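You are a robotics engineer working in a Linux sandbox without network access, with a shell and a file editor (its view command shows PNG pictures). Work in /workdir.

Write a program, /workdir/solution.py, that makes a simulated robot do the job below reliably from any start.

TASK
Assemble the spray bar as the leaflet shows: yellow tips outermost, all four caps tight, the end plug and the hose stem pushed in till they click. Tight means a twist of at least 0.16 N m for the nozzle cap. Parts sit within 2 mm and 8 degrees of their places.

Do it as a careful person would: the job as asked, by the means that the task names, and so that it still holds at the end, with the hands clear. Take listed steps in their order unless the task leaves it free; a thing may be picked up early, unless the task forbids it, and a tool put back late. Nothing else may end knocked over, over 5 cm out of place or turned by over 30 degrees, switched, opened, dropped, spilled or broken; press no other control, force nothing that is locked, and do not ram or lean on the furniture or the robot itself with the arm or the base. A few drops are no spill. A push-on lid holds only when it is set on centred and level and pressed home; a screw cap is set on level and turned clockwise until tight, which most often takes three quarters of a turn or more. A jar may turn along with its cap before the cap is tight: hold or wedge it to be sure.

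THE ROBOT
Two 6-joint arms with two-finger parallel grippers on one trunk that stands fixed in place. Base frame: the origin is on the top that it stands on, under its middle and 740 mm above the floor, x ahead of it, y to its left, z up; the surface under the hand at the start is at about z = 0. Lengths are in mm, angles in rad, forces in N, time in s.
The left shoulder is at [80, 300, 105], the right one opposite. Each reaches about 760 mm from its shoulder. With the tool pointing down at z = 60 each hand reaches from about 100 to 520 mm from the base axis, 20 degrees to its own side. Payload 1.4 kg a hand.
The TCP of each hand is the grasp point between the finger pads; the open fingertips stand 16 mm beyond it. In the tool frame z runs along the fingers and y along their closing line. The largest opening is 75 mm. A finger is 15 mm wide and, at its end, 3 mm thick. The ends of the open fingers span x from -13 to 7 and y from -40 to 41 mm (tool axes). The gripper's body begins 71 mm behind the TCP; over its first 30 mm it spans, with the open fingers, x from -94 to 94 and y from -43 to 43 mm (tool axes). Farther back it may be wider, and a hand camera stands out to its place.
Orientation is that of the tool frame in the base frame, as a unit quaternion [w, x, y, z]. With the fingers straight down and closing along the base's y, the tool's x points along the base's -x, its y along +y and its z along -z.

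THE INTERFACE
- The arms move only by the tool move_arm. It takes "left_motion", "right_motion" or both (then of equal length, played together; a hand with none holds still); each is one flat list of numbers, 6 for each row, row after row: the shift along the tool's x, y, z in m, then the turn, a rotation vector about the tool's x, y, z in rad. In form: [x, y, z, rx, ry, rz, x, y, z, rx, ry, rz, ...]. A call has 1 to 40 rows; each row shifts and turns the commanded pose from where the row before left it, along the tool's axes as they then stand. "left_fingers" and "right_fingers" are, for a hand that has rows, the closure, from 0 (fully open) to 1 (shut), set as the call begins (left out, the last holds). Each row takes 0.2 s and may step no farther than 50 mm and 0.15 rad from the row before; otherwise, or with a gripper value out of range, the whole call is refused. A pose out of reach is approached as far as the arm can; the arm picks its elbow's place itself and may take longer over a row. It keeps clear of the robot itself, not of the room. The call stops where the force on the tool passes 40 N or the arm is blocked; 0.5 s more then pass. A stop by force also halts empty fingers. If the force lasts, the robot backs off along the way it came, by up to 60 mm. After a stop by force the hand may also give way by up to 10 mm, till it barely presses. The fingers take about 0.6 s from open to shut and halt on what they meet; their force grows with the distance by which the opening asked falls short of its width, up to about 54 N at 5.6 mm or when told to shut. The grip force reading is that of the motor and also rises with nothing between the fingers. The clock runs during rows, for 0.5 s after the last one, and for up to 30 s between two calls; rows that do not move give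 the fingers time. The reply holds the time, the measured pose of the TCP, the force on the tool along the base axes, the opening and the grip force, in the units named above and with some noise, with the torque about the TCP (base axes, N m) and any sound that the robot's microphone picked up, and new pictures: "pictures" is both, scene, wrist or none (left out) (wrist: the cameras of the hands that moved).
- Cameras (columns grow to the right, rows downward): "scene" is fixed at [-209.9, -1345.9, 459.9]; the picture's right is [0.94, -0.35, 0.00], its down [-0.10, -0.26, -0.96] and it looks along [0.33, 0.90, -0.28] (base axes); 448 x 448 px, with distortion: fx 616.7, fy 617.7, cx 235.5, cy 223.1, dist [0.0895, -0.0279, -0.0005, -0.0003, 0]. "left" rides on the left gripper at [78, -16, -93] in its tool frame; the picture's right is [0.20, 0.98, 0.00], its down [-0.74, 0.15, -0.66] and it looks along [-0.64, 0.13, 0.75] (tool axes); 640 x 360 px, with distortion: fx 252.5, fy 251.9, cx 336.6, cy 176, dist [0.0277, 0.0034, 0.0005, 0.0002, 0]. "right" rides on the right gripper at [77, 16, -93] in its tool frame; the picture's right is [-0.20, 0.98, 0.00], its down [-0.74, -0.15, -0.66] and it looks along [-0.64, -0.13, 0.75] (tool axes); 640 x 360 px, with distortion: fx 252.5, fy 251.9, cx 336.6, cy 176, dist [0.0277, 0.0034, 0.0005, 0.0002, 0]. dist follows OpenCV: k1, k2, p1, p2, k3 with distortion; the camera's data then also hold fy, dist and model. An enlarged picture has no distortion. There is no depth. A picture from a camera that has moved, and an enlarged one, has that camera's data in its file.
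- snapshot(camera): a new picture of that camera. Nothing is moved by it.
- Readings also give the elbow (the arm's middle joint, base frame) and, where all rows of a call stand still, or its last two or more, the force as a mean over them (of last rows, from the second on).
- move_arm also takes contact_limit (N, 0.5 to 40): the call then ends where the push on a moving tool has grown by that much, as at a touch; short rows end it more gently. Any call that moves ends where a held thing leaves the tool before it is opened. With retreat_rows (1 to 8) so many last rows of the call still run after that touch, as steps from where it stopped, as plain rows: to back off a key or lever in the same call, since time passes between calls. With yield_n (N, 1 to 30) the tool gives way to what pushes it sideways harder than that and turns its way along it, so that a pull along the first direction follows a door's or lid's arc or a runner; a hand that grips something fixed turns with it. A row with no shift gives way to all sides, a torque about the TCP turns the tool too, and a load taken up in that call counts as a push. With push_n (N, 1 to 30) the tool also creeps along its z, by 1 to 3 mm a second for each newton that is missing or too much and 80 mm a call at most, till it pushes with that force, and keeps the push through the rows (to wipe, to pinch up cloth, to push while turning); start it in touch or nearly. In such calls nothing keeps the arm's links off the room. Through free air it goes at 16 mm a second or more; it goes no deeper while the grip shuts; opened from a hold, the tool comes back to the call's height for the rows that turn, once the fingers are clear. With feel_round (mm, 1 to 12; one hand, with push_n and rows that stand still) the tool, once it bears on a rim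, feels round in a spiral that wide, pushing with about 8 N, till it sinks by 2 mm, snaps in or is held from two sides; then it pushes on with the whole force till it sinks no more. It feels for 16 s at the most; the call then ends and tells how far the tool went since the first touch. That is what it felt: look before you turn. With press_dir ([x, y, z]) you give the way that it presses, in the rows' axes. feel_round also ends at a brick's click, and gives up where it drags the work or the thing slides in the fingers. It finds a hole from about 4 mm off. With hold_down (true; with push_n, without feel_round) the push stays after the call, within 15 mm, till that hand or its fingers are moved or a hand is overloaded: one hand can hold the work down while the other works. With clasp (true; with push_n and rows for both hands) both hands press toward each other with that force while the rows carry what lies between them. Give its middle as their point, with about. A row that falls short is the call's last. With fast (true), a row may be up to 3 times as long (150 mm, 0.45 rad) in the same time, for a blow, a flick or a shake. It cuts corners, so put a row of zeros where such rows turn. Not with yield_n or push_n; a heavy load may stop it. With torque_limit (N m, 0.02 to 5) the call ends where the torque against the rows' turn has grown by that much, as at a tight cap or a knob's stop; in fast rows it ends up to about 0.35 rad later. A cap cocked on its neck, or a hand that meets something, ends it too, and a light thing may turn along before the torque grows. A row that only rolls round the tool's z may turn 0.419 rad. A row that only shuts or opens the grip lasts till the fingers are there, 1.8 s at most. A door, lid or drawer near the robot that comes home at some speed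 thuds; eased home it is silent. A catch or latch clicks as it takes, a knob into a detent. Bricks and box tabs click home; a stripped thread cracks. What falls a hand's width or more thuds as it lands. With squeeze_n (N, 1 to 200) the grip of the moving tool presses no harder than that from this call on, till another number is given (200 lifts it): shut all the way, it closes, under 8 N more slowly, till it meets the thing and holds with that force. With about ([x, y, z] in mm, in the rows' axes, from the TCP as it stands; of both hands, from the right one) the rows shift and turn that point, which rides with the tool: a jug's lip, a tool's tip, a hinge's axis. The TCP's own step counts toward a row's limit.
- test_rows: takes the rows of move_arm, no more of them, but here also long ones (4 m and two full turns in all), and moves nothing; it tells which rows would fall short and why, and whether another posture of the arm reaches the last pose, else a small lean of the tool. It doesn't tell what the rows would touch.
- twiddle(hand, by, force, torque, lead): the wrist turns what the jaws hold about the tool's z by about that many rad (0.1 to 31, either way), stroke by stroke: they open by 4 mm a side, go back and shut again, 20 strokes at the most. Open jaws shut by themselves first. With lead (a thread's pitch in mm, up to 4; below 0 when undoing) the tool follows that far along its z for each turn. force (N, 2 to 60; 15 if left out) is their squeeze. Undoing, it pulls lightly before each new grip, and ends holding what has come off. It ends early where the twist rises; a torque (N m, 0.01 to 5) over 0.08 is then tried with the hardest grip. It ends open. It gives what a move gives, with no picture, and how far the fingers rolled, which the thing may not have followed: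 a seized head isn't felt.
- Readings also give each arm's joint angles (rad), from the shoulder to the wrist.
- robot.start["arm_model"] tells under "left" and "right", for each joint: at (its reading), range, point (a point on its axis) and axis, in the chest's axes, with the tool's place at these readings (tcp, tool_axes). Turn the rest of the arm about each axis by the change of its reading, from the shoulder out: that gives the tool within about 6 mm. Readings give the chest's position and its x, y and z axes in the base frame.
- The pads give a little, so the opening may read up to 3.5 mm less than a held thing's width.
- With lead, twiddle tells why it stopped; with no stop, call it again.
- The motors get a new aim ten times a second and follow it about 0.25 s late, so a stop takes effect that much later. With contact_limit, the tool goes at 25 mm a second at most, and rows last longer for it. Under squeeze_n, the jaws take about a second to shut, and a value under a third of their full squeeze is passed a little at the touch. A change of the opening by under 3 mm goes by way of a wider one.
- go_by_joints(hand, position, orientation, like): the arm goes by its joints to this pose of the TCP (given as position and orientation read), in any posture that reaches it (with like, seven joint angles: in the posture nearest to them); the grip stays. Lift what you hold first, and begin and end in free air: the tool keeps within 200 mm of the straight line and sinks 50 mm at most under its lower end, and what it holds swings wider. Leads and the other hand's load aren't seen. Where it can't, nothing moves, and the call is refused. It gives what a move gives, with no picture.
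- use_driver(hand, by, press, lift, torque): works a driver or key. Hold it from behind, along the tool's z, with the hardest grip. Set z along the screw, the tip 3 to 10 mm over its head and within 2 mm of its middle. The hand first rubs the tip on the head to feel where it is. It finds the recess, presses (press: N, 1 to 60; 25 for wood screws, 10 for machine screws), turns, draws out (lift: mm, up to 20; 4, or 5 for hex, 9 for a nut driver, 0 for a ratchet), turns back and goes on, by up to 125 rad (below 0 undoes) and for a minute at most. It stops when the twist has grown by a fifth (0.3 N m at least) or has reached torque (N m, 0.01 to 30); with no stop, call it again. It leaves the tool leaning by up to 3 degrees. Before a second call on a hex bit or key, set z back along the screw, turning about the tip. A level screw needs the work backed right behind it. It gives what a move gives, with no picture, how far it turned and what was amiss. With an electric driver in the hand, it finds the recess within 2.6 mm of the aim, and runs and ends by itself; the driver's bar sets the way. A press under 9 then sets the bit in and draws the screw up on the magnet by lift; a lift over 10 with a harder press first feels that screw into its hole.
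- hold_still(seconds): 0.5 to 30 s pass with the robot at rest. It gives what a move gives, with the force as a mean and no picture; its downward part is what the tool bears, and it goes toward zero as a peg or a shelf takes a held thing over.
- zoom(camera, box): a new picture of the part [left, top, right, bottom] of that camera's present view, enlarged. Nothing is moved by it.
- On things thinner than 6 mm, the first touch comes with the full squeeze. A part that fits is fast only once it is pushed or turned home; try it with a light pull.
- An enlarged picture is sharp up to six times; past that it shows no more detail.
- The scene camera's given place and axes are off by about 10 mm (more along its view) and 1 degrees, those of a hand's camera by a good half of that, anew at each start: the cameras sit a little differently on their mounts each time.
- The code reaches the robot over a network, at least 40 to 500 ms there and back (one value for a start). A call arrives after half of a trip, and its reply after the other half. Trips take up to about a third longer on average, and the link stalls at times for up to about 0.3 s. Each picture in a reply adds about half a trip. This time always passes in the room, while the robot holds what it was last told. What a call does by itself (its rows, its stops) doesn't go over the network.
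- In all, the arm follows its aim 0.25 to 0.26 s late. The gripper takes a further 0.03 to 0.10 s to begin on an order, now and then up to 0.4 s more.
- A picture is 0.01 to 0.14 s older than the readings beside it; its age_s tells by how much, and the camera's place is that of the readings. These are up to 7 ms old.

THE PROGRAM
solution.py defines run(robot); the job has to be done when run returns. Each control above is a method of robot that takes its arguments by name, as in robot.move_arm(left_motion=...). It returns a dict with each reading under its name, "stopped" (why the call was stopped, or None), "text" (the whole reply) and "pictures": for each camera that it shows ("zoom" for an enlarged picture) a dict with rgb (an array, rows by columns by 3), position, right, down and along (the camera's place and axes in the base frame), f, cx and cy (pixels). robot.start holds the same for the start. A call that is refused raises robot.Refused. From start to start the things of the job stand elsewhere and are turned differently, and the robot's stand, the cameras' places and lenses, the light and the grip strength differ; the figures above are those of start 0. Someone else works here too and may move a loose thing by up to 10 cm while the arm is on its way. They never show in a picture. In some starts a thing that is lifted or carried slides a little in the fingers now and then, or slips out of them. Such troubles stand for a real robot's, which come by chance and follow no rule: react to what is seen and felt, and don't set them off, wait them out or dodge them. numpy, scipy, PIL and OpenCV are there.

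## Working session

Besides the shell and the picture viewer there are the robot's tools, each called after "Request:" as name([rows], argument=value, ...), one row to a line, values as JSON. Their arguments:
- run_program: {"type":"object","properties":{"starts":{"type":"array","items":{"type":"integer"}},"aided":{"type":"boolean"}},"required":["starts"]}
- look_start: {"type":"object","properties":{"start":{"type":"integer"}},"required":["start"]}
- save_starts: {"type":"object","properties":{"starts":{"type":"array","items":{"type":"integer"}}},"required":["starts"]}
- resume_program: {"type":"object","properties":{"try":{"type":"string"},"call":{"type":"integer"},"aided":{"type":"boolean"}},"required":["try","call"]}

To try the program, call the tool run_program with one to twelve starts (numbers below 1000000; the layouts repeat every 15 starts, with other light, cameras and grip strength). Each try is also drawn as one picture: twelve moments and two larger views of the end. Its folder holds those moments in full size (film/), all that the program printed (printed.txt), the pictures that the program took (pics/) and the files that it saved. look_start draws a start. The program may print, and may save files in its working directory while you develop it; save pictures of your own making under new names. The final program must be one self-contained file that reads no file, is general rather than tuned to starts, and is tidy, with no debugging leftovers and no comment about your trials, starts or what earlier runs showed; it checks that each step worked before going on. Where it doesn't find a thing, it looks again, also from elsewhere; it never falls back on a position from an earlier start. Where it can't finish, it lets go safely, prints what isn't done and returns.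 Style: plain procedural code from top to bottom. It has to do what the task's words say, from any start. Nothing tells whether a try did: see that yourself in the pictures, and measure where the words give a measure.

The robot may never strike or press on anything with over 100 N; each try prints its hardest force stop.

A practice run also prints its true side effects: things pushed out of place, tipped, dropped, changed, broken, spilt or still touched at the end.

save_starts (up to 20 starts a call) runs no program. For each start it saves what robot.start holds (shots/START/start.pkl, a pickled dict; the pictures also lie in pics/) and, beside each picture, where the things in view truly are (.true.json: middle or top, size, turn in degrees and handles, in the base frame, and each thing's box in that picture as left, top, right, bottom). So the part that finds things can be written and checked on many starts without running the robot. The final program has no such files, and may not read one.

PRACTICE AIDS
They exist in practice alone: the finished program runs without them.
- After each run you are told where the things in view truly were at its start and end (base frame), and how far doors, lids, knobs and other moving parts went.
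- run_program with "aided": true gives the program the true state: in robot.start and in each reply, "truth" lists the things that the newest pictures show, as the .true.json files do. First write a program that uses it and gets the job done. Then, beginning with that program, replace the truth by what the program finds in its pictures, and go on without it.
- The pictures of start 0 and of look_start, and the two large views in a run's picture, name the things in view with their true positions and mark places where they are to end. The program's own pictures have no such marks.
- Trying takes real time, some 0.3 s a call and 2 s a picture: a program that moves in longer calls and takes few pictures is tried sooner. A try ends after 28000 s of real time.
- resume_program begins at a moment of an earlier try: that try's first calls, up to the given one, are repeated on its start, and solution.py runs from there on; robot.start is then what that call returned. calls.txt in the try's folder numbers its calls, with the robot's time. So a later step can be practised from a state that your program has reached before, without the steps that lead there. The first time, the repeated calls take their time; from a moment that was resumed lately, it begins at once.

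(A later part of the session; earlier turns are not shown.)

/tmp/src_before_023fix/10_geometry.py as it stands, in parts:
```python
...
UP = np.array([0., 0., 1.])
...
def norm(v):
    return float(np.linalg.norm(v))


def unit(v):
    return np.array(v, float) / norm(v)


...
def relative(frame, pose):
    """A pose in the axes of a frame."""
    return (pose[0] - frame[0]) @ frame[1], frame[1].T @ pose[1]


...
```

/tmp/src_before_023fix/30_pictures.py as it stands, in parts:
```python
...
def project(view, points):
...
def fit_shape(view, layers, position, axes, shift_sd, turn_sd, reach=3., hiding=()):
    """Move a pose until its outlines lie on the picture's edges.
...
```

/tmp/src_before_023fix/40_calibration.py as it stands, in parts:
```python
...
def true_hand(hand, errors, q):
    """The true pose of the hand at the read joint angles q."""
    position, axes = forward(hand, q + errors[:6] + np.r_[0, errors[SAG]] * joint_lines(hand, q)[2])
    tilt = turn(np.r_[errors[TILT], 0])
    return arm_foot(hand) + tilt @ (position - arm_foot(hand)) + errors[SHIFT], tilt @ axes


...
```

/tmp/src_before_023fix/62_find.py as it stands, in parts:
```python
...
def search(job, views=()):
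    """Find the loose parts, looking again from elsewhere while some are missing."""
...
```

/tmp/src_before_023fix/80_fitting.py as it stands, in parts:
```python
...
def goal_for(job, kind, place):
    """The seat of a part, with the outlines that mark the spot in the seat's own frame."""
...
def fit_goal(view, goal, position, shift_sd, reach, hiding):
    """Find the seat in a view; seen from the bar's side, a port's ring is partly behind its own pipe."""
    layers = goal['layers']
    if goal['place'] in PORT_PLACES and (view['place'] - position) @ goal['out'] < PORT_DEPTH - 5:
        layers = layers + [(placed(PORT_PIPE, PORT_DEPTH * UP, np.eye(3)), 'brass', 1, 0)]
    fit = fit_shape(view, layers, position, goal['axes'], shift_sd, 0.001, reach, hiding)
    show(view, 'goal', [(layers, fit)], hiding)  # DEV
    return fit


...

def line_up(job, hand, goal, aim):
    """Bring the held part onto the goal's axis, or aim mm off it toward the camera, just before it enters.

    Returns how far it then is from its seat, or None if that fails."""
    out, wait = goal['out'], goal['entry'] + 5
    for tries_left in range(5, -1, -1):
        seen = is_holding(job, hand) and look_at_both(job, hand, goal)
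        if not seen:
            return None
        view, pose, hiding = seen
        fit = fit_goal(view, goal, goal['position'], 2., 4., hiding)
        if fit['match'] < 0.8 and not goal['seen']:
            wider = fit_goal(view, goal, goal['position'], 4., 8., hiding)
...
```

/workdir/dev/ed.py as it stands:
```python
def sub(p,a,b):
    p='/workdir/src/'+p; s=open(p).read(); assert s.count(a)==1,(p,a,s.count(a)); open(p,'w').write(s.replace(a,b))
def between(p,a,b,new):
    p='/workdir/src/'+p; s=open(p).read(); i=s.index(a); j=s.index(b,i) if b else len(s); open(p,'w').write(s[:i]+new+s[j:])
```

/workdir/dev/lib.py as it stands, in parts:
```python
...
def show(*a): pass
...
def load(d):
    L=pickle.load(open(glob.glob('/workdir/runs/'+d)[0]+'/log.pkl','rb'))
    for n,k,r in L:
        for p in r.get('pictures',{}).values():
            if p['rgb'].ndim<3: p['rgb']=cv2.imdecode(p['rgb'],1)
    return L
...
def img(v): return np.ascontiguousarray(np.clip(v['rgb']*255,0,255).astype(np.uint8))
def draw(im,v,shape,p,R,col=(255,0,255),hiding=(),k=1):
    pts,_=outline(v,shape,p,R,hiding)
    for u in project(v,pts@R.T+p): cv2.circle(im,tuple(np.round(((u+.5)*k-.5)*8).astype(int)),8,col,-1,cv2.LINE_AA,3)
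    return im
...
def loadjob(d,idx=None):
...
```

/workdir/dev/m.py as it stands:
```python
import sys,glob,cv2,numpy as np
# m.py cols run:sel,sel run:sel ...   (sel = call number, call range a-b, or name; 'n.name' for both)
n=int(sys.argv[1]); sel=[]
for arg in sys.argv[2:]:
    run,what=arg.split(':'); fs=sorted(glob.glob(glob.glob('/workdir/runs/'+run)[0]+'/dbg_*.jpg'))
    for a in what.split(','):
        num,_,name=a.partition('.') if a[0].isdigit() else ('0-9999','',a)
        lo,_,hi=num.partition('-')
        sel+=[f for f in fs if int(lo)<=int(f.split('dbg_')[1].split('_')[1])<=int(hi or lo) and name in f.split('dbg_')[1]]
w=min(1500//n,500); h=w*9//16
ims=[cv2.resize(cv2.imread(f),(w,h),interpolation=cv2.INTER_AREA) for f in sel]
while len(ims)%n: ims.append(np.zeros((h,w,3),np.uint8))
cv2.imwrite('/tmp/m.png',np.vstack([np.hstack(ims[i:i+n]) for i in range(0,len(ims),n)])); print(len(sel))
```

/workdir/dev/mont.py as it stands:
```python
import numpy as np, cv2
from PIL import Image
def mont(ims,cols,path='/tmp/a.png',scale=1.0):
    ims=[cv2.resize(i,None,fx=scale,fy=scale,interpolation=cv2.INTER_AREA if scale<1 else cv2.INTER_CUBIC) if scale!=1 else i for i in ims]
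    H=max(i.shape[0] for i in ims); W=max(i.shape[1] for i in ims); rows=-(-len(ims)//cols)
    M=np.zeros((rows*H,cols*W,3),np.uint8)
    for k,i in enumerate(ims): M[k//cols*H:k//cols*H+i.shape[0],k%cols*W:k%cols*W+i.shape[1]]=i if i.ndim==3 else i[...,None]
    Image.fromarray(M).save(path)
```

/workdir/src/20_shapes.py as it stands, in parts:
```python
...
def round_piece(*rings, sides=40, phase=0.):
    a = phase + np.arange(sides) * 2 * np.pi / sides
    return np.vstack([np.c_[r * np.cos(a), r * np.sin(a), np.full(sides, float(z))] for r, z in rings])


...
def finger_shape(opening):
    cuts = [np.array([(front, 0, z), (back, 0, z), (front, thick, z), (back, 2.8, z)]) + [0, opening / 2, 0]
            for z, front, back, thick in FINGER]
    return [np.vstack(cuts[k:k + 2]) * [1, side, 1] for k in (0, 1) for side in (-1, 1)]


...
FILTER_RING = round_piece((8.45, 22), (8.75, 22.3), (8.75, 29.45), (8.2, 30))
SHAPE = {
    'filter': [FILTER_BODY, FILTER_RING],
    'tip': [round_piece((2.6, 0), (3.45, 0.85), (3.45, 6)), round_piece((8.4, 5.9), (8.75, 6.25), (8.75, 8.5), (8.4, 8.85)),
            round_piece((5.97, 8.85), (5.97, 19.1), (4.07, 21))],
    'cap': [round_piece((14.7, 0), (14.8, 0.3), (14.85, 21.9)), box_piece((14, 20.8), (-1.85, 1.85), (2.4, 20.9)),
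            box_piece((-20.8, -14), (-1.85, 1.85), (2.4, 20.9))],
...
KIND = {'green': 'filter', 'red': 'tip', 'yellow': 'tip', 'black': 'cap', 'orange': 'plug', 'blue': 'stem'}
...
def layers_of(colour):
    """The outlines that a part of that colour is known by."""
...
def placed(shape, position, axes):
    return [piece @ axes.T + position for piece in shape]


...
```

```bash
cd /workdir && python dev/m.py 3 021_start22:179.held,181.held,185-205; sed -n '/^167 PLAN/,/^216 /p' runs/021_start22/notes.txt | cut -c1-150 | grep -v "pick miss"
```

```text
8
167 PLAN yellow [  54.4 -151.8    5.6] [-0.  0.  1.] (3.2, 'left', 0.0, 0.15, 3, array([331.3,  57.1,  78. ])) 23.0
170  examined (array([  54.2, -152. ,    5.8]), array([-0.,  0.,  1.]), 0.99) [('ay tip', [61, -151, 11], 0)]
174   at grip [-1.2 -1.3 -0.6]
175   gripped 10.6 28.8 [ 1.3 -0.  13.1]
179   held [ 0.2 -0.5  0.3] [-0.1 -0.4 -1.2] 1.0 35
179   goal [331.   56.6  78.2] 0.38 26
179   aside [-1.4 -0.8  0. ] gap 17.1 askew 0.6
181   held [ 0.  -0.  -0.1] [-0.1 -0.1 -1.5] 1.0 34
181   goal [330.9  56.5  78. ] 0.42 26
181 MISS
185   held [-0.   0.1 -0.1] [ 0.2  0.2 -1.4] 1.0 34
189 laid down [411.5  60.8  -0.4] [-0.  0.  1.]
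189 PLAN yellow [411.5  60.8  -0.4] [-0.  0.  1.] (2.1, 'left', 0.26, 0.15, 3, array([331.3,  57.1,  78. ])) 2.9
192  examined (array([411.9,  60.1,  -0. ]), array([0., 0., 1.]), 1.0) [('ay tip', [420, 64, 11], 0)]
192 PLAN yellow [411.9  60.1  -0. ] [0. 0. 1.] (2.1, 'left', 5.76, 0.15, 3, array([331.3,  57.1,  78. ])) 2.7
195  examined (array([411.8,  60.5,   0.4]), array([0., 0., 1.]), 1.0) [('ay tip', [420, 64, 11], 0)]
201   at grip [ 0.3 -0.7 -0.4]
202   gripped 10.9 27.5 [-0.6  0.  11.6]
206   held [ 0.3 -0.5  0.7] [-0.5 -0.  -1.1] 1.0 29
206   goal [334.   57.3  77.7] 0.96 69
206   aside [-1.7 -1.7  0. ] gap 19.5 askew 0.5
208   held [ 0.3 -0.1 -0.7] [ 0.1 -0.8 -3.7] 1.0 30
208   goal [333.7  57.   78. ] 0.93 49
208   aside [-1.7  0.5  0. ] gap 6.3 askew 0.8
210   held [ 0.  -0.  -0.1] [-0.2 -0.5 -1.4] 1.0 29
210   goal [333.4  56.8  78.1] 0.91 48
210   aside [0.8 0.2 0. ] gap 4.4 askew 0.6
212   held [-0.1 -0.  -0. ] [-0.  -0.3 -0.2] 1.0 29
212   goal [333.3  56.7  78.2] 0.92 49
212   aside [ 0.3 -0.2  0. ] gap 5.5 askew 0.5
213   set in 0.2 [1.1, -1.2, 1.3]
216   seated True [-0.1 -0.6 -0.2] [('filter', [340, 57, 69], 0), ('ay tip', [341, 57, 89], 0)]
```

View /tmp/m.png

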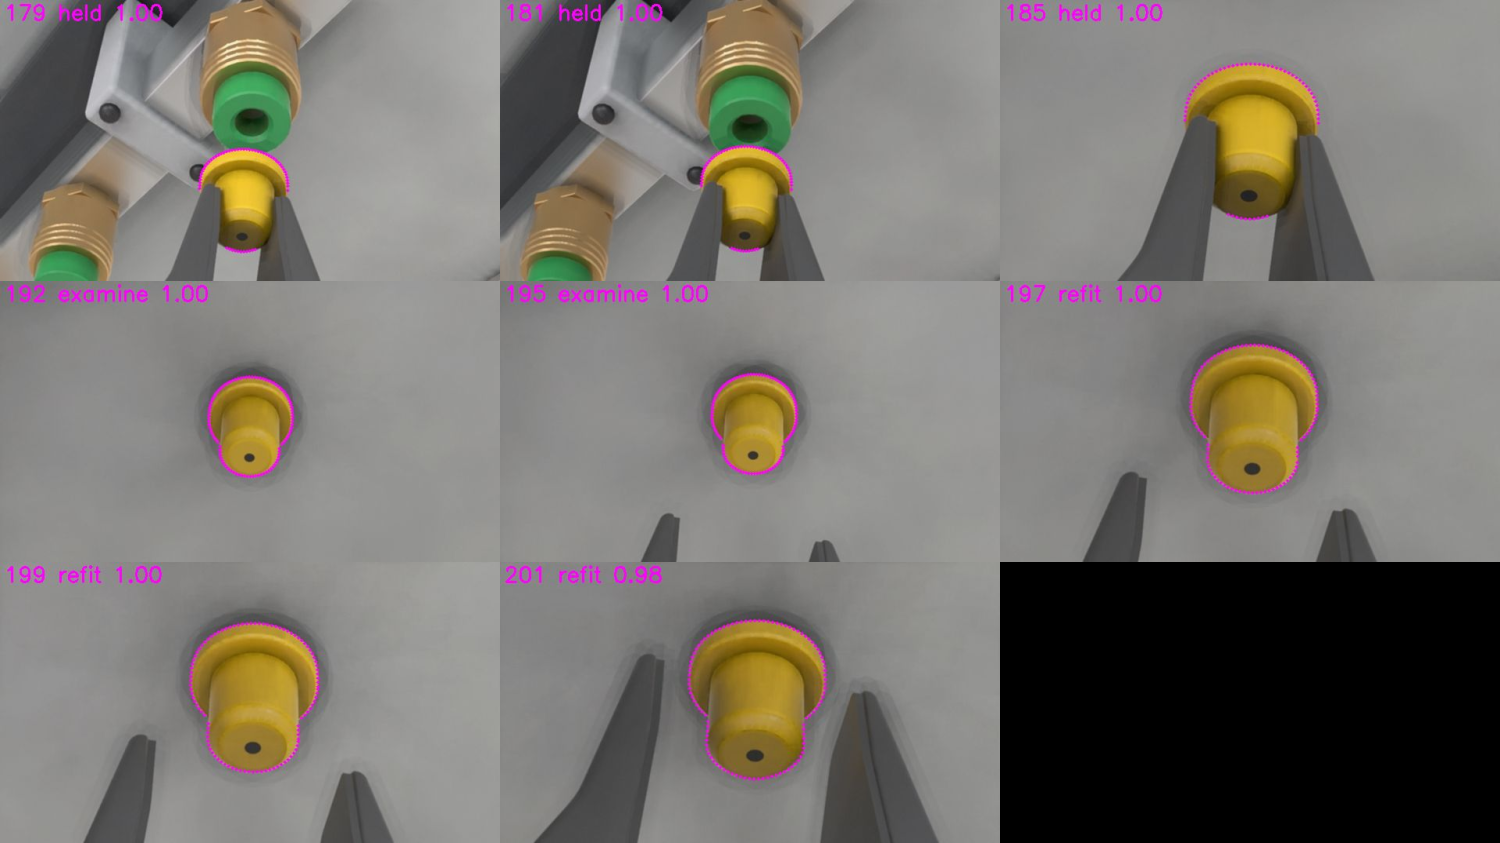

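```bash
cd /workdir && cat > /tmp/p.py <<'EOF'
exec(open('dev/ed.py').read())
between('80_fitting.py',"def line_up","    out, wait = goal['out']",'''def find_seat(view, goal, hiding):
    """The fit of the seat; until it has been seen clearly, it is also sought round about its place on the map."""
    fits = [fit_goal(view, goal, goal['position'], 2., 4., hiding)]
    if fits[0]['match'] < 0.8 and not goal['sure']:
        for offset in itertools.product((-8, -4, 0, 4, 8), repeat=2):
            fits.append(fit_goal(view, goal, goal['position'] + view['axes'][:, :2] @ offset, 2., 3., hiding))
    fit = max(fits, key=lambda fit: fit['match'] * fit['seen'] * (norm(fit['position'] - goal['mapped']) < 14))
    show(view, 'goal', [(fit['layers'], fit)], hiding)  # DEV
    return fit


def line_up(job, hand, goal, aim):
    """Bring the held part onto the goal's axis, or aim mm off it toward the camera, just before it enters.

    Returns how far it then is from its seat, or None if that fails."""
''')
sub('80_fitting.py',"    show(view, 'goal', [(layers, fit)], hiding)  # DEV\n    return fit\n","    fit['layers'] = layers  # DEV\n    return fit\n")
EOF
python /tmp/p.py; cat > /tmp/t.py <<'EOF'
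exec(open('/workdir/dev/lib.py').read())
import re
rng=np.random.default_rng(int(sys.argv[1]))
for d in sorted(glob.glob('/workdir/runs/02[13]_*'))[int(sys.argv[1])::2]:
    N=open(d+'/notes.txt').read().split('\n'); rows=[]; cur=None
    for l in N:
        if 'PLAN' in l:
            m=re.search(r"PLAN (\w+).*'(left|right)', ([-\d.]+), ([-\d.]+), (\S+), array\(\[(.*?)\]",l); cur=m and dict(m=m,seq=[],bad=False); rows.append(cur)
        m=re.match(r'(\d+) +goal \[(.*?)\] (\S+) (\S+)',l)
        if m and cur: cur['seq'].append((int(m.group(1)),np.array(m.group(2).split(),float),float(m.group(3)),int(m.group(4))))
    rows=[r for r in rows if r and r['seq'] and (r['seq'][0][2]<0.8 or abs(float(r['m'].group(4)))>0.7 or rng.random()<0.1)]
    if not rows: continue
    L,V,job=loadjob(d.split('/')[-1],{r['seq'][0][0] for r in rows}); F=pickle.load(open(d+'/fits.pkl','rb'))
    for r in rows:
        i=r['seq'][0][0]; m=r['m']; v=[v for v in V if v['i']==i][0]; f=[f for f in F if f['i']==i and f['name']=='goal'][0]
        v.update(place=f['place'],axes=f['axes'],hidden=cv2.imdecode(f['hidden'],0)); hiding=[np.float64(h) for h in f['hiding']]
        g=goal_for(job,KIND[m.group(1)],eval(m.group(5))); g.update(mapped=g['position'],sure=False)
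        t=time.time(); a=find_seat(v,g,hiding); t=time.time()-t
        out=[]
        for k in range(3):
            p=a['position']+8*unit(rng.normal(size=3)); b=find_seat(v,dict(g,position=p,mapped=p),hiding)
            out.append('%.1f(%.2f)'%(norm(b['position']-a['position']),b['match']))
        print(d[-7:],i,m.group(1),m.group(4),'old %.2f'%r['seq'][0][2],'new %.2f %d'%(a['match'],a['seen']),'moved %.1f'%norm(a['position']-r['seq'][0][1]),'to last %.1f'%norm(a['position']-r['seq'][-1][1]),'%.1fs'%t,*out,flush=True)
EOF
(python /tmp/t.py 0 > /tmp/o0 2>&1 & python /tmp/t.py 1 > /tmp/o1 2>&1; wait); cat /tmp/o0 /tmp/o1
```

```text
start15 62 green 1.11 old 0.87 new 0.88 45 moved 0.4 to last 1.1 0.0s 0.2(0.88) 0.8(0.87) 0.6(0.87)
start15 127 green 0.15 old 1.00 new 1.00 44 moved 0.2 to last 0.9 0.0s 0.0(1.00) 0.3(1.00) 0.3(1.00)
start15 169 yellow 1.24 old 0.72 new 0.75 52 moved 0.1 to last 1.6 1.9s 0.2(0.72) 0.1(0.73) 0.1(0.75)
start15 199 yellow 0.15 old 1.00 new 1.00 73 moved 0.1 to last 0.3 0.1s 0.1(1.00) 0.1(1.00) 0.1(1.00)
start15 522 orange -1.41 old 1.00 new 1.00 31 moved 0.2 to last 1.5 0.0s 0.4(1.00) 0.2(1.00) 0.1(1.00)
start15 550 blue 1.72 old 1.00 new 1.00 35 moved 0.1 to last 0.7 0.1s 0.2(1.00) 0.1(1.00) 0.1(1.00)
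start22 179 yellow 0.15 old 0.38 new 0.80 47 moved 2.6 to last 2.6 2.2s 0.3(0.81) 0.0(0.80) 0.3(0.81)
start22 495 orange -1.42 old 1.00 new 1.00 33 moved 0.0 to last 2.4 0.0s 0.2(1.00) 0.1(1.00) 0.1(1.00)
start22 537 blue -1.42 old 1.00 new 1.00 29 moved 0.0 to last 0.5 0.0s 1.6(1.00) 0.2(1.00) 1.4(1.00)
start26 146 yellow -0.2 old 0.70 new 0.83 47 moved 2.0 to last 1.5 1.3s 2.1(0.74) 2.0(0.72) 2.0(0.71)
start26 171 red 0.15 old 1.00 new 1.00 72 moved 0.0 to last 0.6 0.1s 0.2(1.00) 0.1(1.00) 0.1(1.00)
start26 278 black 0.15 old 0.97 new 0.96 86 moved 0.1 to last 1.3 0.1s 0.4(0.97) 0.2(0.97) 0.6(0.91)
start26 401 black 0.0 old 0.85 new 0.84 57 moved 0.2 to last 1.4 0.1s 0.9(0.85) 0.6(0.85) 0.7(0.84)
start26 443 orange 1.72 old 1.00 new 1.00 33 moved 0.1 to last 0.4 0.1s 0.1(1.00) 0.0(1.00) 0.1(1.00)
start26 466 blue 1.46 old 1.00 new 1.00 32 moved 0.1 to last 0.5 0.0s 0.2(1.00) 0.2(1.00) 0.0(1.00)
start28 432 orange -1.41 old 1.00 new 1.00 34 moved 0.1 to last 1.8 0.0s 0.0(1.00) 0.1(1.00) 0.5(1.00)
start28 478 blue -1.42 old 1.00 new 1.00 32 moved 0.1 to last 1.0 0.0s 0.2(1.00) 0.7(1.00) 0.8(1.00)
start21 267 red -1.24 old 1.00 new 1.00 8 moved 0.3 to last 0.7 0.1s 2.6(1.00) 1.0(1.00) 1.0(1.00)
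start21 294 red -1.28 old 0.87 new 0.87 21 moved 0.4 to last 0.5 0.1s 2.2(0.83) 2.7(0.80) 2.2(0.83)
start21 328 red 1.24 old 0.65 new 0.65 34 moved 0.1 to last 0.9 1.3s 10.3(0.79) 10.2(0.79) 0.1(0.66)
start21 401 black 0.15 old 0.84 new 0.85 76 moved 0.1 to last 0.9 0.1s 0.1(0.85) 0.6(0.85) 0.3(0.84)
start21 707 orange -1.42 old 1.00 new 1.00 28 moved 0.2 to last 1.7 0.0s 0.9(1.00) 0.0(1.00) 0.7(1.00)
start21 737 blue -1.42 old 1.00 new 1.00 32 moved 0.3 to last 0.9 0.0s 1.1(1.00) 0.3(1.00) 0.1(1.00)
start31 152 yellow 0.0 old 1.00 new 1.00 72 moved 0.1 to last 0.4 0.1s 0.2(1.00) 0.0(1.00) 0.0(1.00)
start31 435 orange -1.42 old 0.72 new 1.00 38 moved 33.7 to last 33.7 0.7s 0.1(1.00) 0.1(1.00) 0.1(1.00)
start31 468 orange 1.74 old 1.00 new 1.00 34 moved 0.1 to last 0.2 0.0s 0.0(1.00) 0.2(1.00) 0.1(1.00)
start31 495 blue 1.71 old 1.00 new 1.00 35 moved 0.1 to last 0.2 0.0s 0.1(1.00) 0.1(1.00) 0.0(1.00)
start33 196 yellow 1.21 old 0.76 new 0.67 46 moved 3.9 to last 0.8 1.7s 0.2(0.66) 0.3(0.65) 4.0(0.82)
start33 399 black 0.15 old 0.88 new 0.89 70 moved 0.1 to last 0.4 0.1s 0.2(0.89) 0.8(0.88) 0.2(0.89)
start33 512 orange 0.99 old 0.62 new 0.72 45 moved 4.1 to last 4.6 0.7s 1.6(0.82) 1.0(0.83) 1.3(0.73)
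start33 540 blue 0.99 old 0.64 new 0.65 39 moved 0.1 to last 0.1 0.6s 0.0(0.65) 0.2(0.65) 0.1(0.65)
start35 77 green 0.15 old 1.00 new 1.00 35 moved 0.1 to last 0.5 0.0s 0.1(1.00) 0.2(1.00) 0.2(1.00)
start35 101 green 0.15 old 1.00 new 1.00 40 moved 0.2 to last 0.4 0.0s 0.1(1.00) 0.1(1.00) 0.1(1.00)
start35 441 orange -1.42 old 1.00 new 1.00 34 moved 0.1 to last 1.9 0.0s 0.2(1.00) 0.1(1.00) 0.2(1.00)
start35 485 blue -1.41 old 0.98 new 0.98 42 moved 0.1 to last 0.2 0.0s 0.0(0.98) 0.1(1.00) 0.2(1.00)
start37 479 orange -1.41 old 1.00 new 1.00 27 moved 0.1 to last 1.5 0.0s 0.0(1.00) 0.2(1.00) 0.5(1.00)
start37 507 blue -1.42 old 1.00 new 1.00 27 moved 0.1 to last 0.6 0.0s 0.4(1.00) 1.9(1.00) 0.4(1.00)
start39 133 green 0.95 old 0.93 new 0.98 46 moved 0.3 to last 1.0 0.0s 0.2(0.98) 0.1(0.98) 0.0(0.98)
start39 571 orange -1.42 old 1.00 new 1.00 45 moved 0.1 to last 0.8 0.0s 0.1(1.00) 0.0(1.00) 0.0(1.00)
start39 598 blue 0.99 old 0.62 new 0.66 39 moved 0.1 to last 0.6 0.8s 0.1(0.66) 0.1(0.66) 0.3(0.66)
start21 279 black 0.15 old 0.86 new 0.86 83 moved 0.1 to last 0.7 0.1s 0.1(0.86) 0.2(0.86) 0.4(0.86)
start23 176 green 0.96 old 0.94 new 1.00 49 moved 2.0 to last 1.6 0.8s 1.5(1.00) 1.2(0.94) 2.4(1.00)
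start23 285 yellow -1.29 old 1.00 new 1.00 21 moved 0.7 to last 0.5 1.4s 5.1(1.00) 6.0(1.00) 0.1(1.00)
start23 328 yellow 1.24 old 0.85 new 0.87 58 moved 0.0 to last 1.3 0.1s 0.3(0.84) 1.4(0.84) 0.0(0.84)
start23 684 orange -1.41 old 1.00 new 1.00 35 moved 0.1 to last 0.9 0.0s 0.2(1.00) 0.2(1.00) 0.1(1.00)
start23 712 blue 1.47 old 1.00 new 1.00 33 moved 0.1 to last 0.2 0.0s 0.2(1.00) 0.1(1.00) 0.1(1.00)
start27 34 green 0.3 old 0.98 new 0.98 46 moved 0.1 to last 0.3 0.0s 0.1(0.98) 0.1(0.98) 0.2(0.98)
start27 144 green 1.11 old 0.92 new 0.94 47 moved 0.3 to last 0.6 0.0s 0.5(0.92) 0.4(0.92) 0.4(0.94)
start27 457 black 0.15 old 1.00 new 0.99 86 moved 0.0 to last 0.4 0.1s 0.1(0.99) 0.0(0.98) 0.3(0.98)
start27 507 orange 1.28 old 0.95 new 0.96 52 moved 0.1 to last 1.5 0.0s 0.1(0.95) 2.4(0.95) 0.2(0.95)
start27 552 blue -1.42 old 1.00 new 1.00 28 moved 0.3 to last 0.7 0.0s 2.0(1.00) 0.3(1.00) 0.8(1.00)
start29 273 black 0.15 old 1.00 new 1.00 82 moved 0.1 to last 0.5 0.2s 0.4(1.00) 0.3(1.00) 0.0(1.00)
start29 419 orange -1.42 old 1.00 new 1.00 33 moved 0.1 to last 0.8 0.6s 0.2(1.00) 0.2(1.00) 0.2(1.00)
start29 456 blue -1.42 old 1.00 new 0.98 36 moved 0.2 to last 1.5 0.0s 0.0(0.98) 0.1(0.98) 0.0(0.98)
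start30 136 yellow 1.23 old 0.92 new 0.92 64 moved 0.1 to last 2.0 0.1s 0.7(0.93) 2.0(0.80) 0.4(0.90)
start30 161 yellow 0.15 old 1.00 new 1.00 72 moved 0.1 to last 0.3 0.1s 0.1(1.00) 0.1(1.00) 0.2(1.00)
start30 463 orange -1.41 old 1.00 new 1.00 28 moved 0.1 to last 1.0 0.0s 0.1(1.00) 0.3(1.00) 0.4(1.00)
start30 513 blue 1.72 old 1.00 new 1.00 35 moved 0.1 to last 0.3 0.0s 0.1(1.00) 0.1(1.00) 0.2(1.00)
start32 59 green 0.95 old 0.98 new 0.98 48 moved 0.2 to last 0.9 0.1s 0.1(0.98) 0.2(0.98) 0.2(1.00)
start32 303 black 0.15 old 1.00 new 1.00 83 moved 0.2 to last 0.6 0.2s 0.3(0.99) 0.5(0.99) 1.8(0.88)
start32 431 black 0.6 old 0.78 new 0.78 88 moved 0.1 to last 0.8 2.0s 0.0(0.79) 0.2(0.83) 0.0(0.81)
start32 493 orange -1.22 old 1.00 new 1.00 29 moved 0.2 to last 0.8 0.0s 0.2(1.00) 0.2(1.00) 0.6(1.00)
start32 521 blue 0.98 old 0.62 new 0.62 38 moved 0.1 to last 0.7 0.6s 0.1(0.62) 0.1(0.62) 0.2(0.62)
start34 208 yellow 0.15 old 0.99 new 0.99 64 moved 0.1 to last 0.9 0.1s 0.0(0.97) 0.1(0.97) 0.1(0.98)
start34 276 black 0.15 old 0.82 new 0.82 70 moved 0.0 to last 0.3 0.1s 0.1(0.82) 1.1(0.80) 1.4(0.81)
start34 509 orange 0.99 old 0.62 new 0.82 51 moved 4.7 to last 4.5 0.6s 0.2(0.81) 1.1(0.82) 1.1(0.84)
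start34 533 blue -1.42 old 1.00 new 1.00 59 moved 0.1 to last 0.8 0.0s 0.1(1.00) 0.1(1.00) 0.0(1.00)
start36 32 green 0.15 old 1.00 new 1.00 41 moved 0.0 to last 0.3 0.0s 0.1(1.00) 0.4(1.00) 0.6(1.00)
start36 140 green 0.96 old 0.94 new 0.96 49 moved 0.1 to last 0.4 0.0s 0.0(0.96) 0.2(0.96) 0.1(0.96)
start36 195 green 0.3 old 1.00 new 1.00 43 moved 0.0 to last 1.2 0.0s 0.2(1.00) 0.2(1.00) 0.0(1.00)
start36 225 yellow 0.15 old 0.97 new 0.99 64 moved 0.0 to last 1.0 0.1s 0.1(1.00) 0.2(0.96) 0.2(1.00)
start36 245 yellow 0.15 old 1.00 new 1.00 74 moved 0.0 to last 0.2 0.1s 0.0(0.98) 0.0(1.00) 0.0(1.00)
start36 651 orange 1.46 old 1.00 new 1.00 33 moved 0.1 to last 0.4 0.1s 0.1(1.00) 0.0(1.00) 0.1(1.00)
start36 675 blue -1.41 old 0.98 new 0.97 41 moved 0.1 to last 0.6 0.0s 0.1(0.98) 0.1(0.98) 0.1(0.98)
start38 176 green 0.96 old 0.44 new 0.96 46 moved 11.7 to last 11.0 0.8s 0.7(1.00) 0.1(0.98) 0.7(0.96)
start38 198 green 1.11 old 0.55 new 0.89 42 moved 11.0 to last 5.0 0.8s 1.1(0.87) 0.6(0.87) 0.2(0.87)
start38 264 green 1.11 old 0.89 new 0.87 38 moved 0.7 to last 7.4 0.0s 0.6(0.85) 0.7(0.81) 0.5(0.91)
start51 282 black 0.15 old 0.75 new 0.80 65 moved 0.3 to last 3.8 0.2s 1.5(0.83) 0.4(0.75) 5.0(0.78)
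start51 475 black 0.0 old 0.79 new 0.79 54 moved 0.2 to last 1.0 2.4s 0.1(0.79) 3.6(0.85) 0.5(0.80)
start51 590 orange -1.41 old 1.00 new 1.00 29 moved 0.3 to last 0.5 0.0s 1.2(1.00) 0.8(1.00) 1.0(1.00)
start51 618 blue -1.42 old 1.00 new 1.00 38 moved 0.1 to last 1.6 0.0s 0.1(1.00) 0.0(1.00) 0.3(1.00)
```

```bash
cd /workdir && cat > /tmp/t2.py <<'EOF'
exec(open('/workdir/dev/lib.py').read())
ims=[]
for run,i,kind,place in (('023_start33',512,'plug','orange'),('023_start34',509,'plug','orange'),('023_start33',540,'stem','blue'),('023_start21',328,'tip',2)):
    d=glob.glob('/workdir/runs/'+run)[0]
    L,V,job=loadjob(run,{i}); F=pickle.load(open(d+'/fits.pkl','rb')); v=V[0]; f=[f for f in F if f['i']==i and f['name']=='goal'][0]
    v.update(place=f['place'],axes=f['axes'],hidden=cv2.imdecode(f['hidden'],0)); hiding=[np.float64(h) for h in f['hiding']]
    g=goal_for(job,kind,place); g.update(mapped=g['position'],sure=False)
    a=find_seat(v,g,hiding); im=img(v); k=4
    im=cv2.resize(im,None,fx=k,fy=k,interpolation=cv2.INTER_CUBIC)
    for fit,col in ((f['fit'],(0,255,0)),(a,(255,0,255))):
        for l in a['layers']: draw(im,v,l[0],fit['position'],fit['axes'],col,hiding,k)
    c=((project(v,a['position']+(12 if kind!='tip' else -2)*g['out'])+.5)*k).astype(int); im=np.pad(im,((400,400),(400,400),(0,0)))
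    ims.append(im[c[1]+400-220:c[1]+400+220,c[0]+400-330:c[0]+400+330]); print(f['fit']['position']-g['position'],a['position']-g['position'],v['place']-g['position'])
cv2.imwrite('/tmp/m.png',np.vstack([np.hstack(ims[:2]),np.hstack(ims[2:])])[...,::-1])
EOF
python /tmp/t2.py
```

```text
[-0.96 -2.11  0.6 ] [-0.13 -0.51  4.33] [ 17.37  49.74 121.28]
[ 1.61 -1.98  0.3 ] [ 1.84 -0.23  4.7 ] [ 16.06  49.1  124.07]
[0.49 0.94 0.18] [0.49 0.94 0.2 ] [ 15.74 -45.76 123.72]
[2.17 1.3  3.37] [2.14 1.29 3.37] [-124.59  -55.27   -2.7 ]
```

View /tmp/m.png

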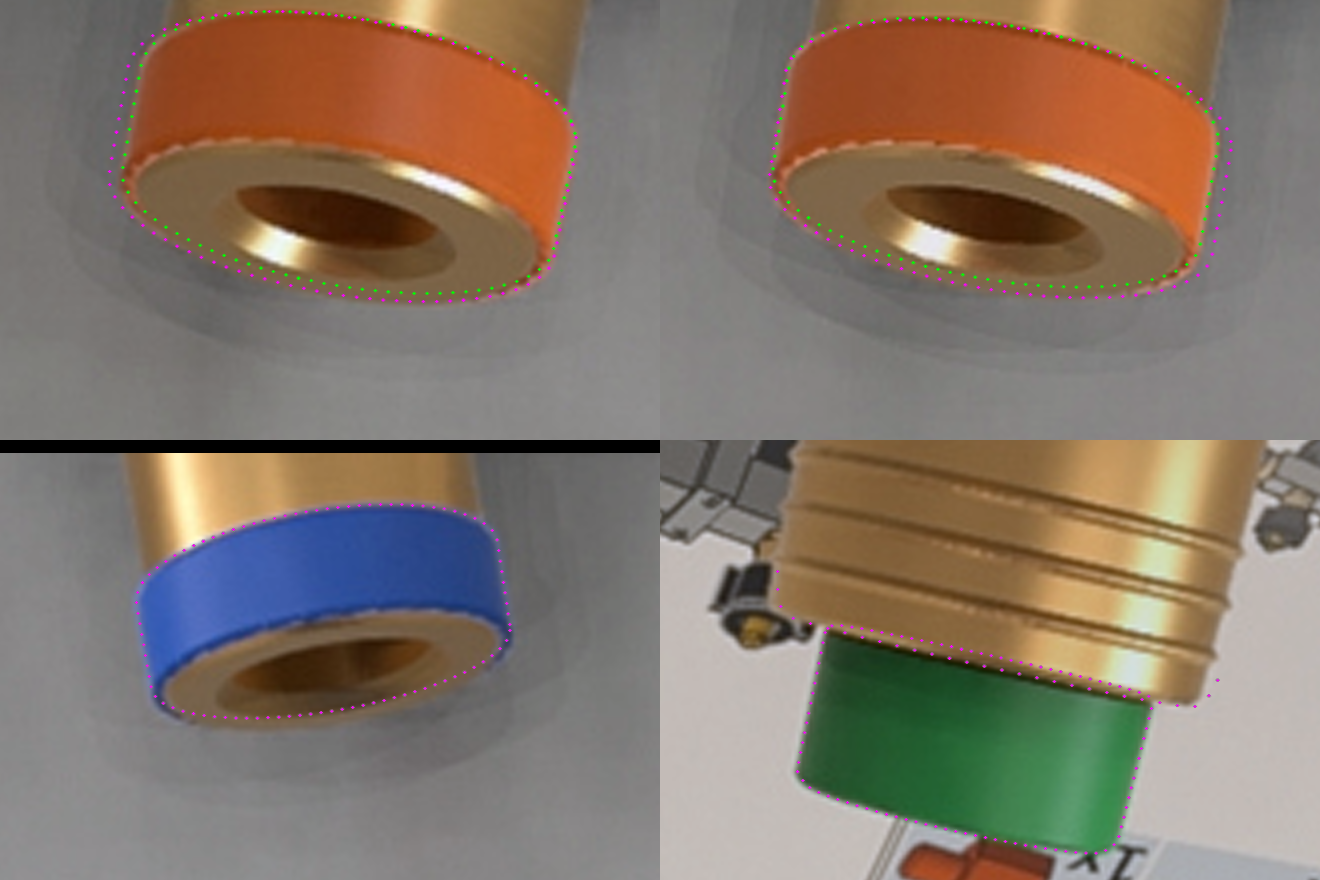

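```bash
cd /workdir && cat > /tmp/t2.py <<'EOF'
exec(open('/workdir/dev/lib.py').read())
import re
for d in sorted(glob.glob('/workdir/runs/02[13]_*')+glob.glob('/workdir/runs/019_*')):
    F=pickle.load(open(d+'/fits.pkl','rb'))
    el=lambda f: np.degrees(np.arcsin(unit(f['place']-f['fit']['position']-(0 if f['name']=='goal' else 22)*UP)[2]))
    S=[f for f in F if f['fit'] is not None and f['name']!='held' and f['fit']['match']>0.6 and (f['colours']==['brass','green'] or (f['colours']==['green'] and f['fit']['position'][2]>40)) and -20<el(f)<42]
    S=list({f['i']:f for f in S}.values())
    if not S: continue
    L,V,job=loadjob(d.split('/')[-1],{f['i'] for f in S})
    for f in S[:5]:
        v=[v for v in V if v['i']==f['i']][0]; v.update(place=f['place'],axes=f['axes'],hidden=cv2.imdecode(f['hidden'],0)); hiding=[np.float64(h) for h in f['hiding']]
        top=f['fit']['position']+(-2 if f['name']=='goal' else 22)*UP
        ring=placed([FILTER_RING],-22*UP,np.eye(3))
        a=fit_shape(v,[(ring,'green',0.5,9)],top,np.eye(3),3.,0.001,2.,hiding); los=unit(top-v['place']); out=[]
        for r in (11.78,11.55,11.4,11.3):
            sock=[round_piece((10.9,0),(min(r,11.42),-0.5),(r,-1.8),(r,-9.5)),round_piece((11.3,-9.5),(11.3,-24))]
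            b=fit_shape(v,[(sock,'brass',-15,1),(ring,'green',1,0)],a['position'],np.eye(3),(3.,3.,0.3),0.001,2.,hiding)
            out.append('%5.1f(%.2f)'%((b['position']-a['position'])@los,b['match']))
        print(d[-7:],f['i'],f['name'],'el %3d'%el(f),'ring %.2f %d'%(a['match'],a['seen']),'%4.1f'%((a['position']-top)@los),*out)
EOF
python /tmp/t2.py | sort -k5 -n | head -70
```

```text
start21 330 goal el  -7 ring 0.98 31  0.1   0.0(0.00)   0.0(0.00)   0.0(0.00)   0.0(0.00)
start15 176 goal el  -6 ring 1.00 22  0.1   0.0(0.00)   0.0(0.00)   0.0(0.00)   0.0(0.00)
start21 332 goal el  -6 ring 0.98 31  0.1   0.0(0.00)   0.0(0.00)   0.0(0.00)   0.0(0.00)
start30 138 goal el  -6 ring 1.00 31 -0.0   0.0(0.00)   0.0(0.00)   0.0(0.00)   0.0(0.00)
start30 140 goal el  -6 ring 1.00 31  0.0   0.0(0.00)   0.0(0.00)   0.0(0.00)   0.0(0.00)
start15 173 goal el  -5 ring 1.00 31  0.1   0.0(0.00)   0.0(0.00)   0.0(0.00)   0.0(0.00)
start15 171 goal el  -4 ring 1.00 31  0.1   0.0(0.00)   0.0(0.00)   0.0(0.00)   0.0(0.00)
start23 330 goal el  -4 ring 1.00 25  0.3   0.0(0.00)   0.0(0.00)   0.0(0.00)   0.0(0.00)
start33 198 goal el  -3 ring 1.00 30 -0.1   0.0(0.00)   0.0(0.00)   0.0(0.00)   0.0(0.00)
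start21 328 goal el  -2 ring 1.00 34 -6.7   1.8(1.00)   1.1(1.00)   0.0(1.00)   0.0(0.00)
start33 202 goal el  -2 ring 1.00 30 -0.1   0.0(0.00)   0.0(0.00)   0.0(0.00)   0.0(0.00)
start33 200 goal el  -1 ring 1.00 30  0.0   0.0(0.00)   0.0(0.00)   0.0(0.00)   0.0(0.00)
start30 136 goal el   0 ring 1.00 32 -1.2   1.1(1.00)  -1.2(1.00)  -1.7(1.00)  -2.1(1.00)
start15 169 goal el   1 ring 1.00 33 -3.4   1.2(0.71)  -0.7(0.94)  -1.1(0.97)  -1.7(0.97)
start23 328 goal el   1 ring 1.00 32 -0.1   2.2(0.82)  -0.8(0.97)  -1.8(1.00)  -2.6(1.00)
start33 196 goal el   2 ring 1.00 33 -4.3   2.9(0.89)   1.3(0.89)  -0.0(0.94)  -0.8(0.94)
start15 73 refit el   3 ring 1.00 31  0.3   2.4(0.68)  -0.1(1.00)  -0.5(1.00)  -1.1(0.97)
start27 153 refit el   4 ring 1.00 32 -0.2   2.6(0.76)  -0.4(0.97)  -1.0(0.94)  -1.7(0.94)
start23 125 refit el   7 ring 0.97 30  0.4   2.3(0.83)  -0.2(1.00)  -1.0(0.94)  -1.7(0.91)
start23 207 refit el   8 ring 0.97 31 -0.1   1.7(0.89)   0.2(1.00)  -1.3(0.97)  -1.9(0.94)
start32 70 refit el  10 ring 1.00 32 -0.6   1.2(0.74)  -0.7(0.97)  -0.9(0.94)  -1.3(0.88)
start39 139 refit el  11 ring 1.00 32  0.6  -0.2(0.81)  -0.9(1.00)  -1.2(0.97)  -1.7(0.88)
start36 150 refit el  12 ring 1.00 32 -0.3  -0.2(0.71)  -1.0(1.00)  -1.1(0.94)  -1.4(0.85)
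start16 51 refit el  27 ring 1.00 34  0.2  -0.1(1.00)  -1.9(1.00)  -1.6(0.88)  -1.4(0.70)
start22 231 goal el  28 ring 1.00 27 -0.2   0.2(1.00)  -2.2(0.96)  -1.0(0.81)  -0.3(0.58)
start28 99 refit el  28 ring 1.00 34 -0.2  -0.2(0.72)  -1.7(0.75)  -2.1(0.76)  -1.8(0.72)
start22 229 goal el  29 ring 1.00 34 -0.2   0.0(1.00)  -2.1(1.00)  -0.7(0.77)  -0.5(0.69)
start39 253 goal el  31 ring 1.00 27 -0.4  -0.5(1.00)  -2.0(1.00)  -1.7(0.92)  -1.8(0.72)
start39 255 goal el  32 ring 1.00 26 -0.2  -0.9(1.00)  -2.2(1.00)  -1.8(0.76)  -1.9(0.72)
start22 227 goal el  33 ring 1.00 34  0.3  -0.8(1.00)  -2.3(0.92)  -0.6(0.70)  -0.3(0.61)
start15 40 refit el  34 ring 1.00 34 -0.3  -0.2(1.00)  -2.1(1.00)  -2.2(0.91)  -1.3(0.59)
start24 132 goal el  34 ring 1.00 35 -0.3  -1.3(1.00)  -2.6(0.96)  -1.1(0.60)  -0.7(0.59)
start39 251 goal el  34 ring 1.00 35 -0.3  -1.1(1.00)  -2.5(1.00)  -2.1(0.83)  -1.2(0.62)
start24 134 goal el  35 ring 1.00 26 -0.3  -0.7(1.00)  -2.7(0.91)  -3.5(0.79)  -1.6(0.64)
start24 136 goal el  35 ring 1.00 27 -0.3  -0.8(1.00)  -2.4(1.00)  -1.9(0.79)  -1.3(0.59)
start28 63 refit el  35 ring 1.00 34 -0.2  -0.2(1.00)  -2.1(1.00)  -1.8(1.00)  -1.3(0.62)
start18 77 refit el  36 ring 1.00 33 -0.3  -0.2(1.00)  -2.1(1.00)  -1.2(0.83)  -1.1(0.60)
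start19 56 refit el  36 ring 1.00 35 -0.1  -0.0(1.00)  -1.7(1.00)  -1.6(0.96)  -1.2(0.64)
start28 171 goal el  37 ring 1.00 25  0.1  -0.4(1.00)  -2.4(1.00)  -2.6(0.95)  -1.3(0.64)
start29 136 goal el  37 ring 1.00 25  0.1  -0.9(0.88)  -2.6(0.86)  -1.2(0.62)  -1.2(0.57)
start29 134 goal el  38 ring 1.00 27 -0.1  -0.9(0.91)  -2.6(0.91)  -1.8(0.62)  -1.3(0.65)
start33 113 refit el  39 ring 1.00 35  0.1  -0.2(1.00)  -1.8(1.00)  -1.3(0.83)  -1.1(0.65)
start37 235 goal el  39 ring 1.00 23 -0.5   0.1(1.00)  -1.8(1.00)  -0.8(0.82)  -0.6(0.77)
start21 105 refit el  40 ring 1.00 34 -0.2  -0.0(1.00)  -1.9(1.00)  -1.2(0.86)  -1.0(0.62)
start22 255 goal el  40 ring 1.00 20 -0.1  -0.5(1.00)  -2.3(0.95)  -1.6(0.73)  -0.5(0.52)
start22 259 goal el  40 ring 1.00 21 -0.2  -0.3(1.00)  -1.9(1.00)  -1.5(0.86)  -0.3(0.64)
start21 126 refit el  41 ring 1.00 33 -0.2  -0.1(1.00)  -1.7(0.96)  -0.8(0.64)  -0.6(0.62)
start22 253 goal el  41 ring 1.00 34  0.2  -0.6(1.00)  -2.2(1.00)  -1.1(0.67)  -0.8(0.60)
start22 257 goal el  41 ring 1.00 26 -0.1  -0.5(0.96)  -1.5(0.90)  -0.7(0.71)  -1.0(0.65)
start28 169 goal el  41 ring 1.00 34  0.3  -0.5(1.00)  -2.4(1.00)  -1.3(0.77)  -0.7(0.67)
start51 111 refit el  41 ring 1.00 35  0.0  -0.4(1.00)  -2.2(0.96)  -1.7(0.86)  -1.4(0.59)
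```

```bash
cd /workdir && cat > /tmp/t2.py <<'EOF'
exec(open('/workdir/dev/lib.py').read())
ims=[]
for run,i,j in (('021_start15',57,62),('021_start23',171,176),('021_start27',139,144),('023_start32',54,59),('023_start36',135,140),('023_start38',171,176),('023_start38',259,264),('023_start39',128,133)):
    d=glob.glob('/workdir/runs/'+run)[0]; F=pickle.load(open(d+'/fits.pkl','rb'))
    f=[f for f in F if f['i']==i and f['name']=='refit'][0]; h=[f for f in F if f['i']==j and f['name']=='held'][0]
    L,V,job=loadjob(run,{i,j}); v,w=V; v.update(place=f['place'],axes=f['axes']); w.update(place=h['place'],axes=h['axes'])
    tool=true_hand(v['hand'],job['errors'][v['hand']],v['q']); p,R=f['fit']['position'],f['fit']['axes']; mid=p+26*R[:,2]
    y=(mid-tool[0])@tool[1][:,1]; fing=placed(finger_shape(16.4),tool[0]+y*tool[1][:,1],tool[1])
    a=fit_shape(v,layers_of('green'),p,R,1.5,(0.015,0.02,0.1),3.5,fing); los=unit(mid-v['place'])
    rel=relative(tool,(p,R)); m0=rel[0]+26*rel[1][:,2]; m0[1]=0; m1=h['fit']['position']+26*h['fit']['axes'][:,2]
    print(run,'masked drift %.1f'%((a['position']+26*a['axes'][:,2]-mid)@los),'held drift %.1f'%((m1-m0)@unit(m0-w['place'])),m1-m0)
    k=4; im=cv2.resize(img(w),None,fx=k,fy=k,interpolation=cv2.INTER_CUBIC); draw(im,w,SHAPE['filter'],h['fit']['position'],h['fit']['axes'],(255,0,255),(),k)
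    c=((project(w,m1-8*h['fit']['axes'][:,2])+.5)*k).astype(int); im=np.pad(im,((400,400),(400,400),(0,0)))
    ims.append(im[c[1]+400-300:c[1]+400+300,c[0]+400-180:c[0]+400+180])
cv2.imwrite('/tmp/m.png',np.vstack([np.hstack(ims[:4]),np.hstack(ims[4:])])[...,::-1])
EOF
python /tmp/t2.py
```

```text
021_start15 masked drift 0.4 held drift 2.9 [-2.03 -0.19  2.13]
021_start23 masked drift 0.3 held drift 2.3 [0.43 1.09 2.93]
021_start27 masked drift 1.5 held drift 1.1 [-1.64  0.07  0.24]
023_start32 masked drift 0.4 held drift 1.2 [-0.4   0.06  1.19]
023_start36 masked drift 0.3 held drift 0.9 [-1.3   0.23  0.21]
023_start38 masked drift 0.0 held drift 1.5 [-0.59  0.89  1.37]
023_start38 masked drift 1.0 held drift 0.9 [-0.41 -1.88  0.58]
023_start39 masked drift 0.3 held drift 1.5 [-0.66  1.23  1.19]
```

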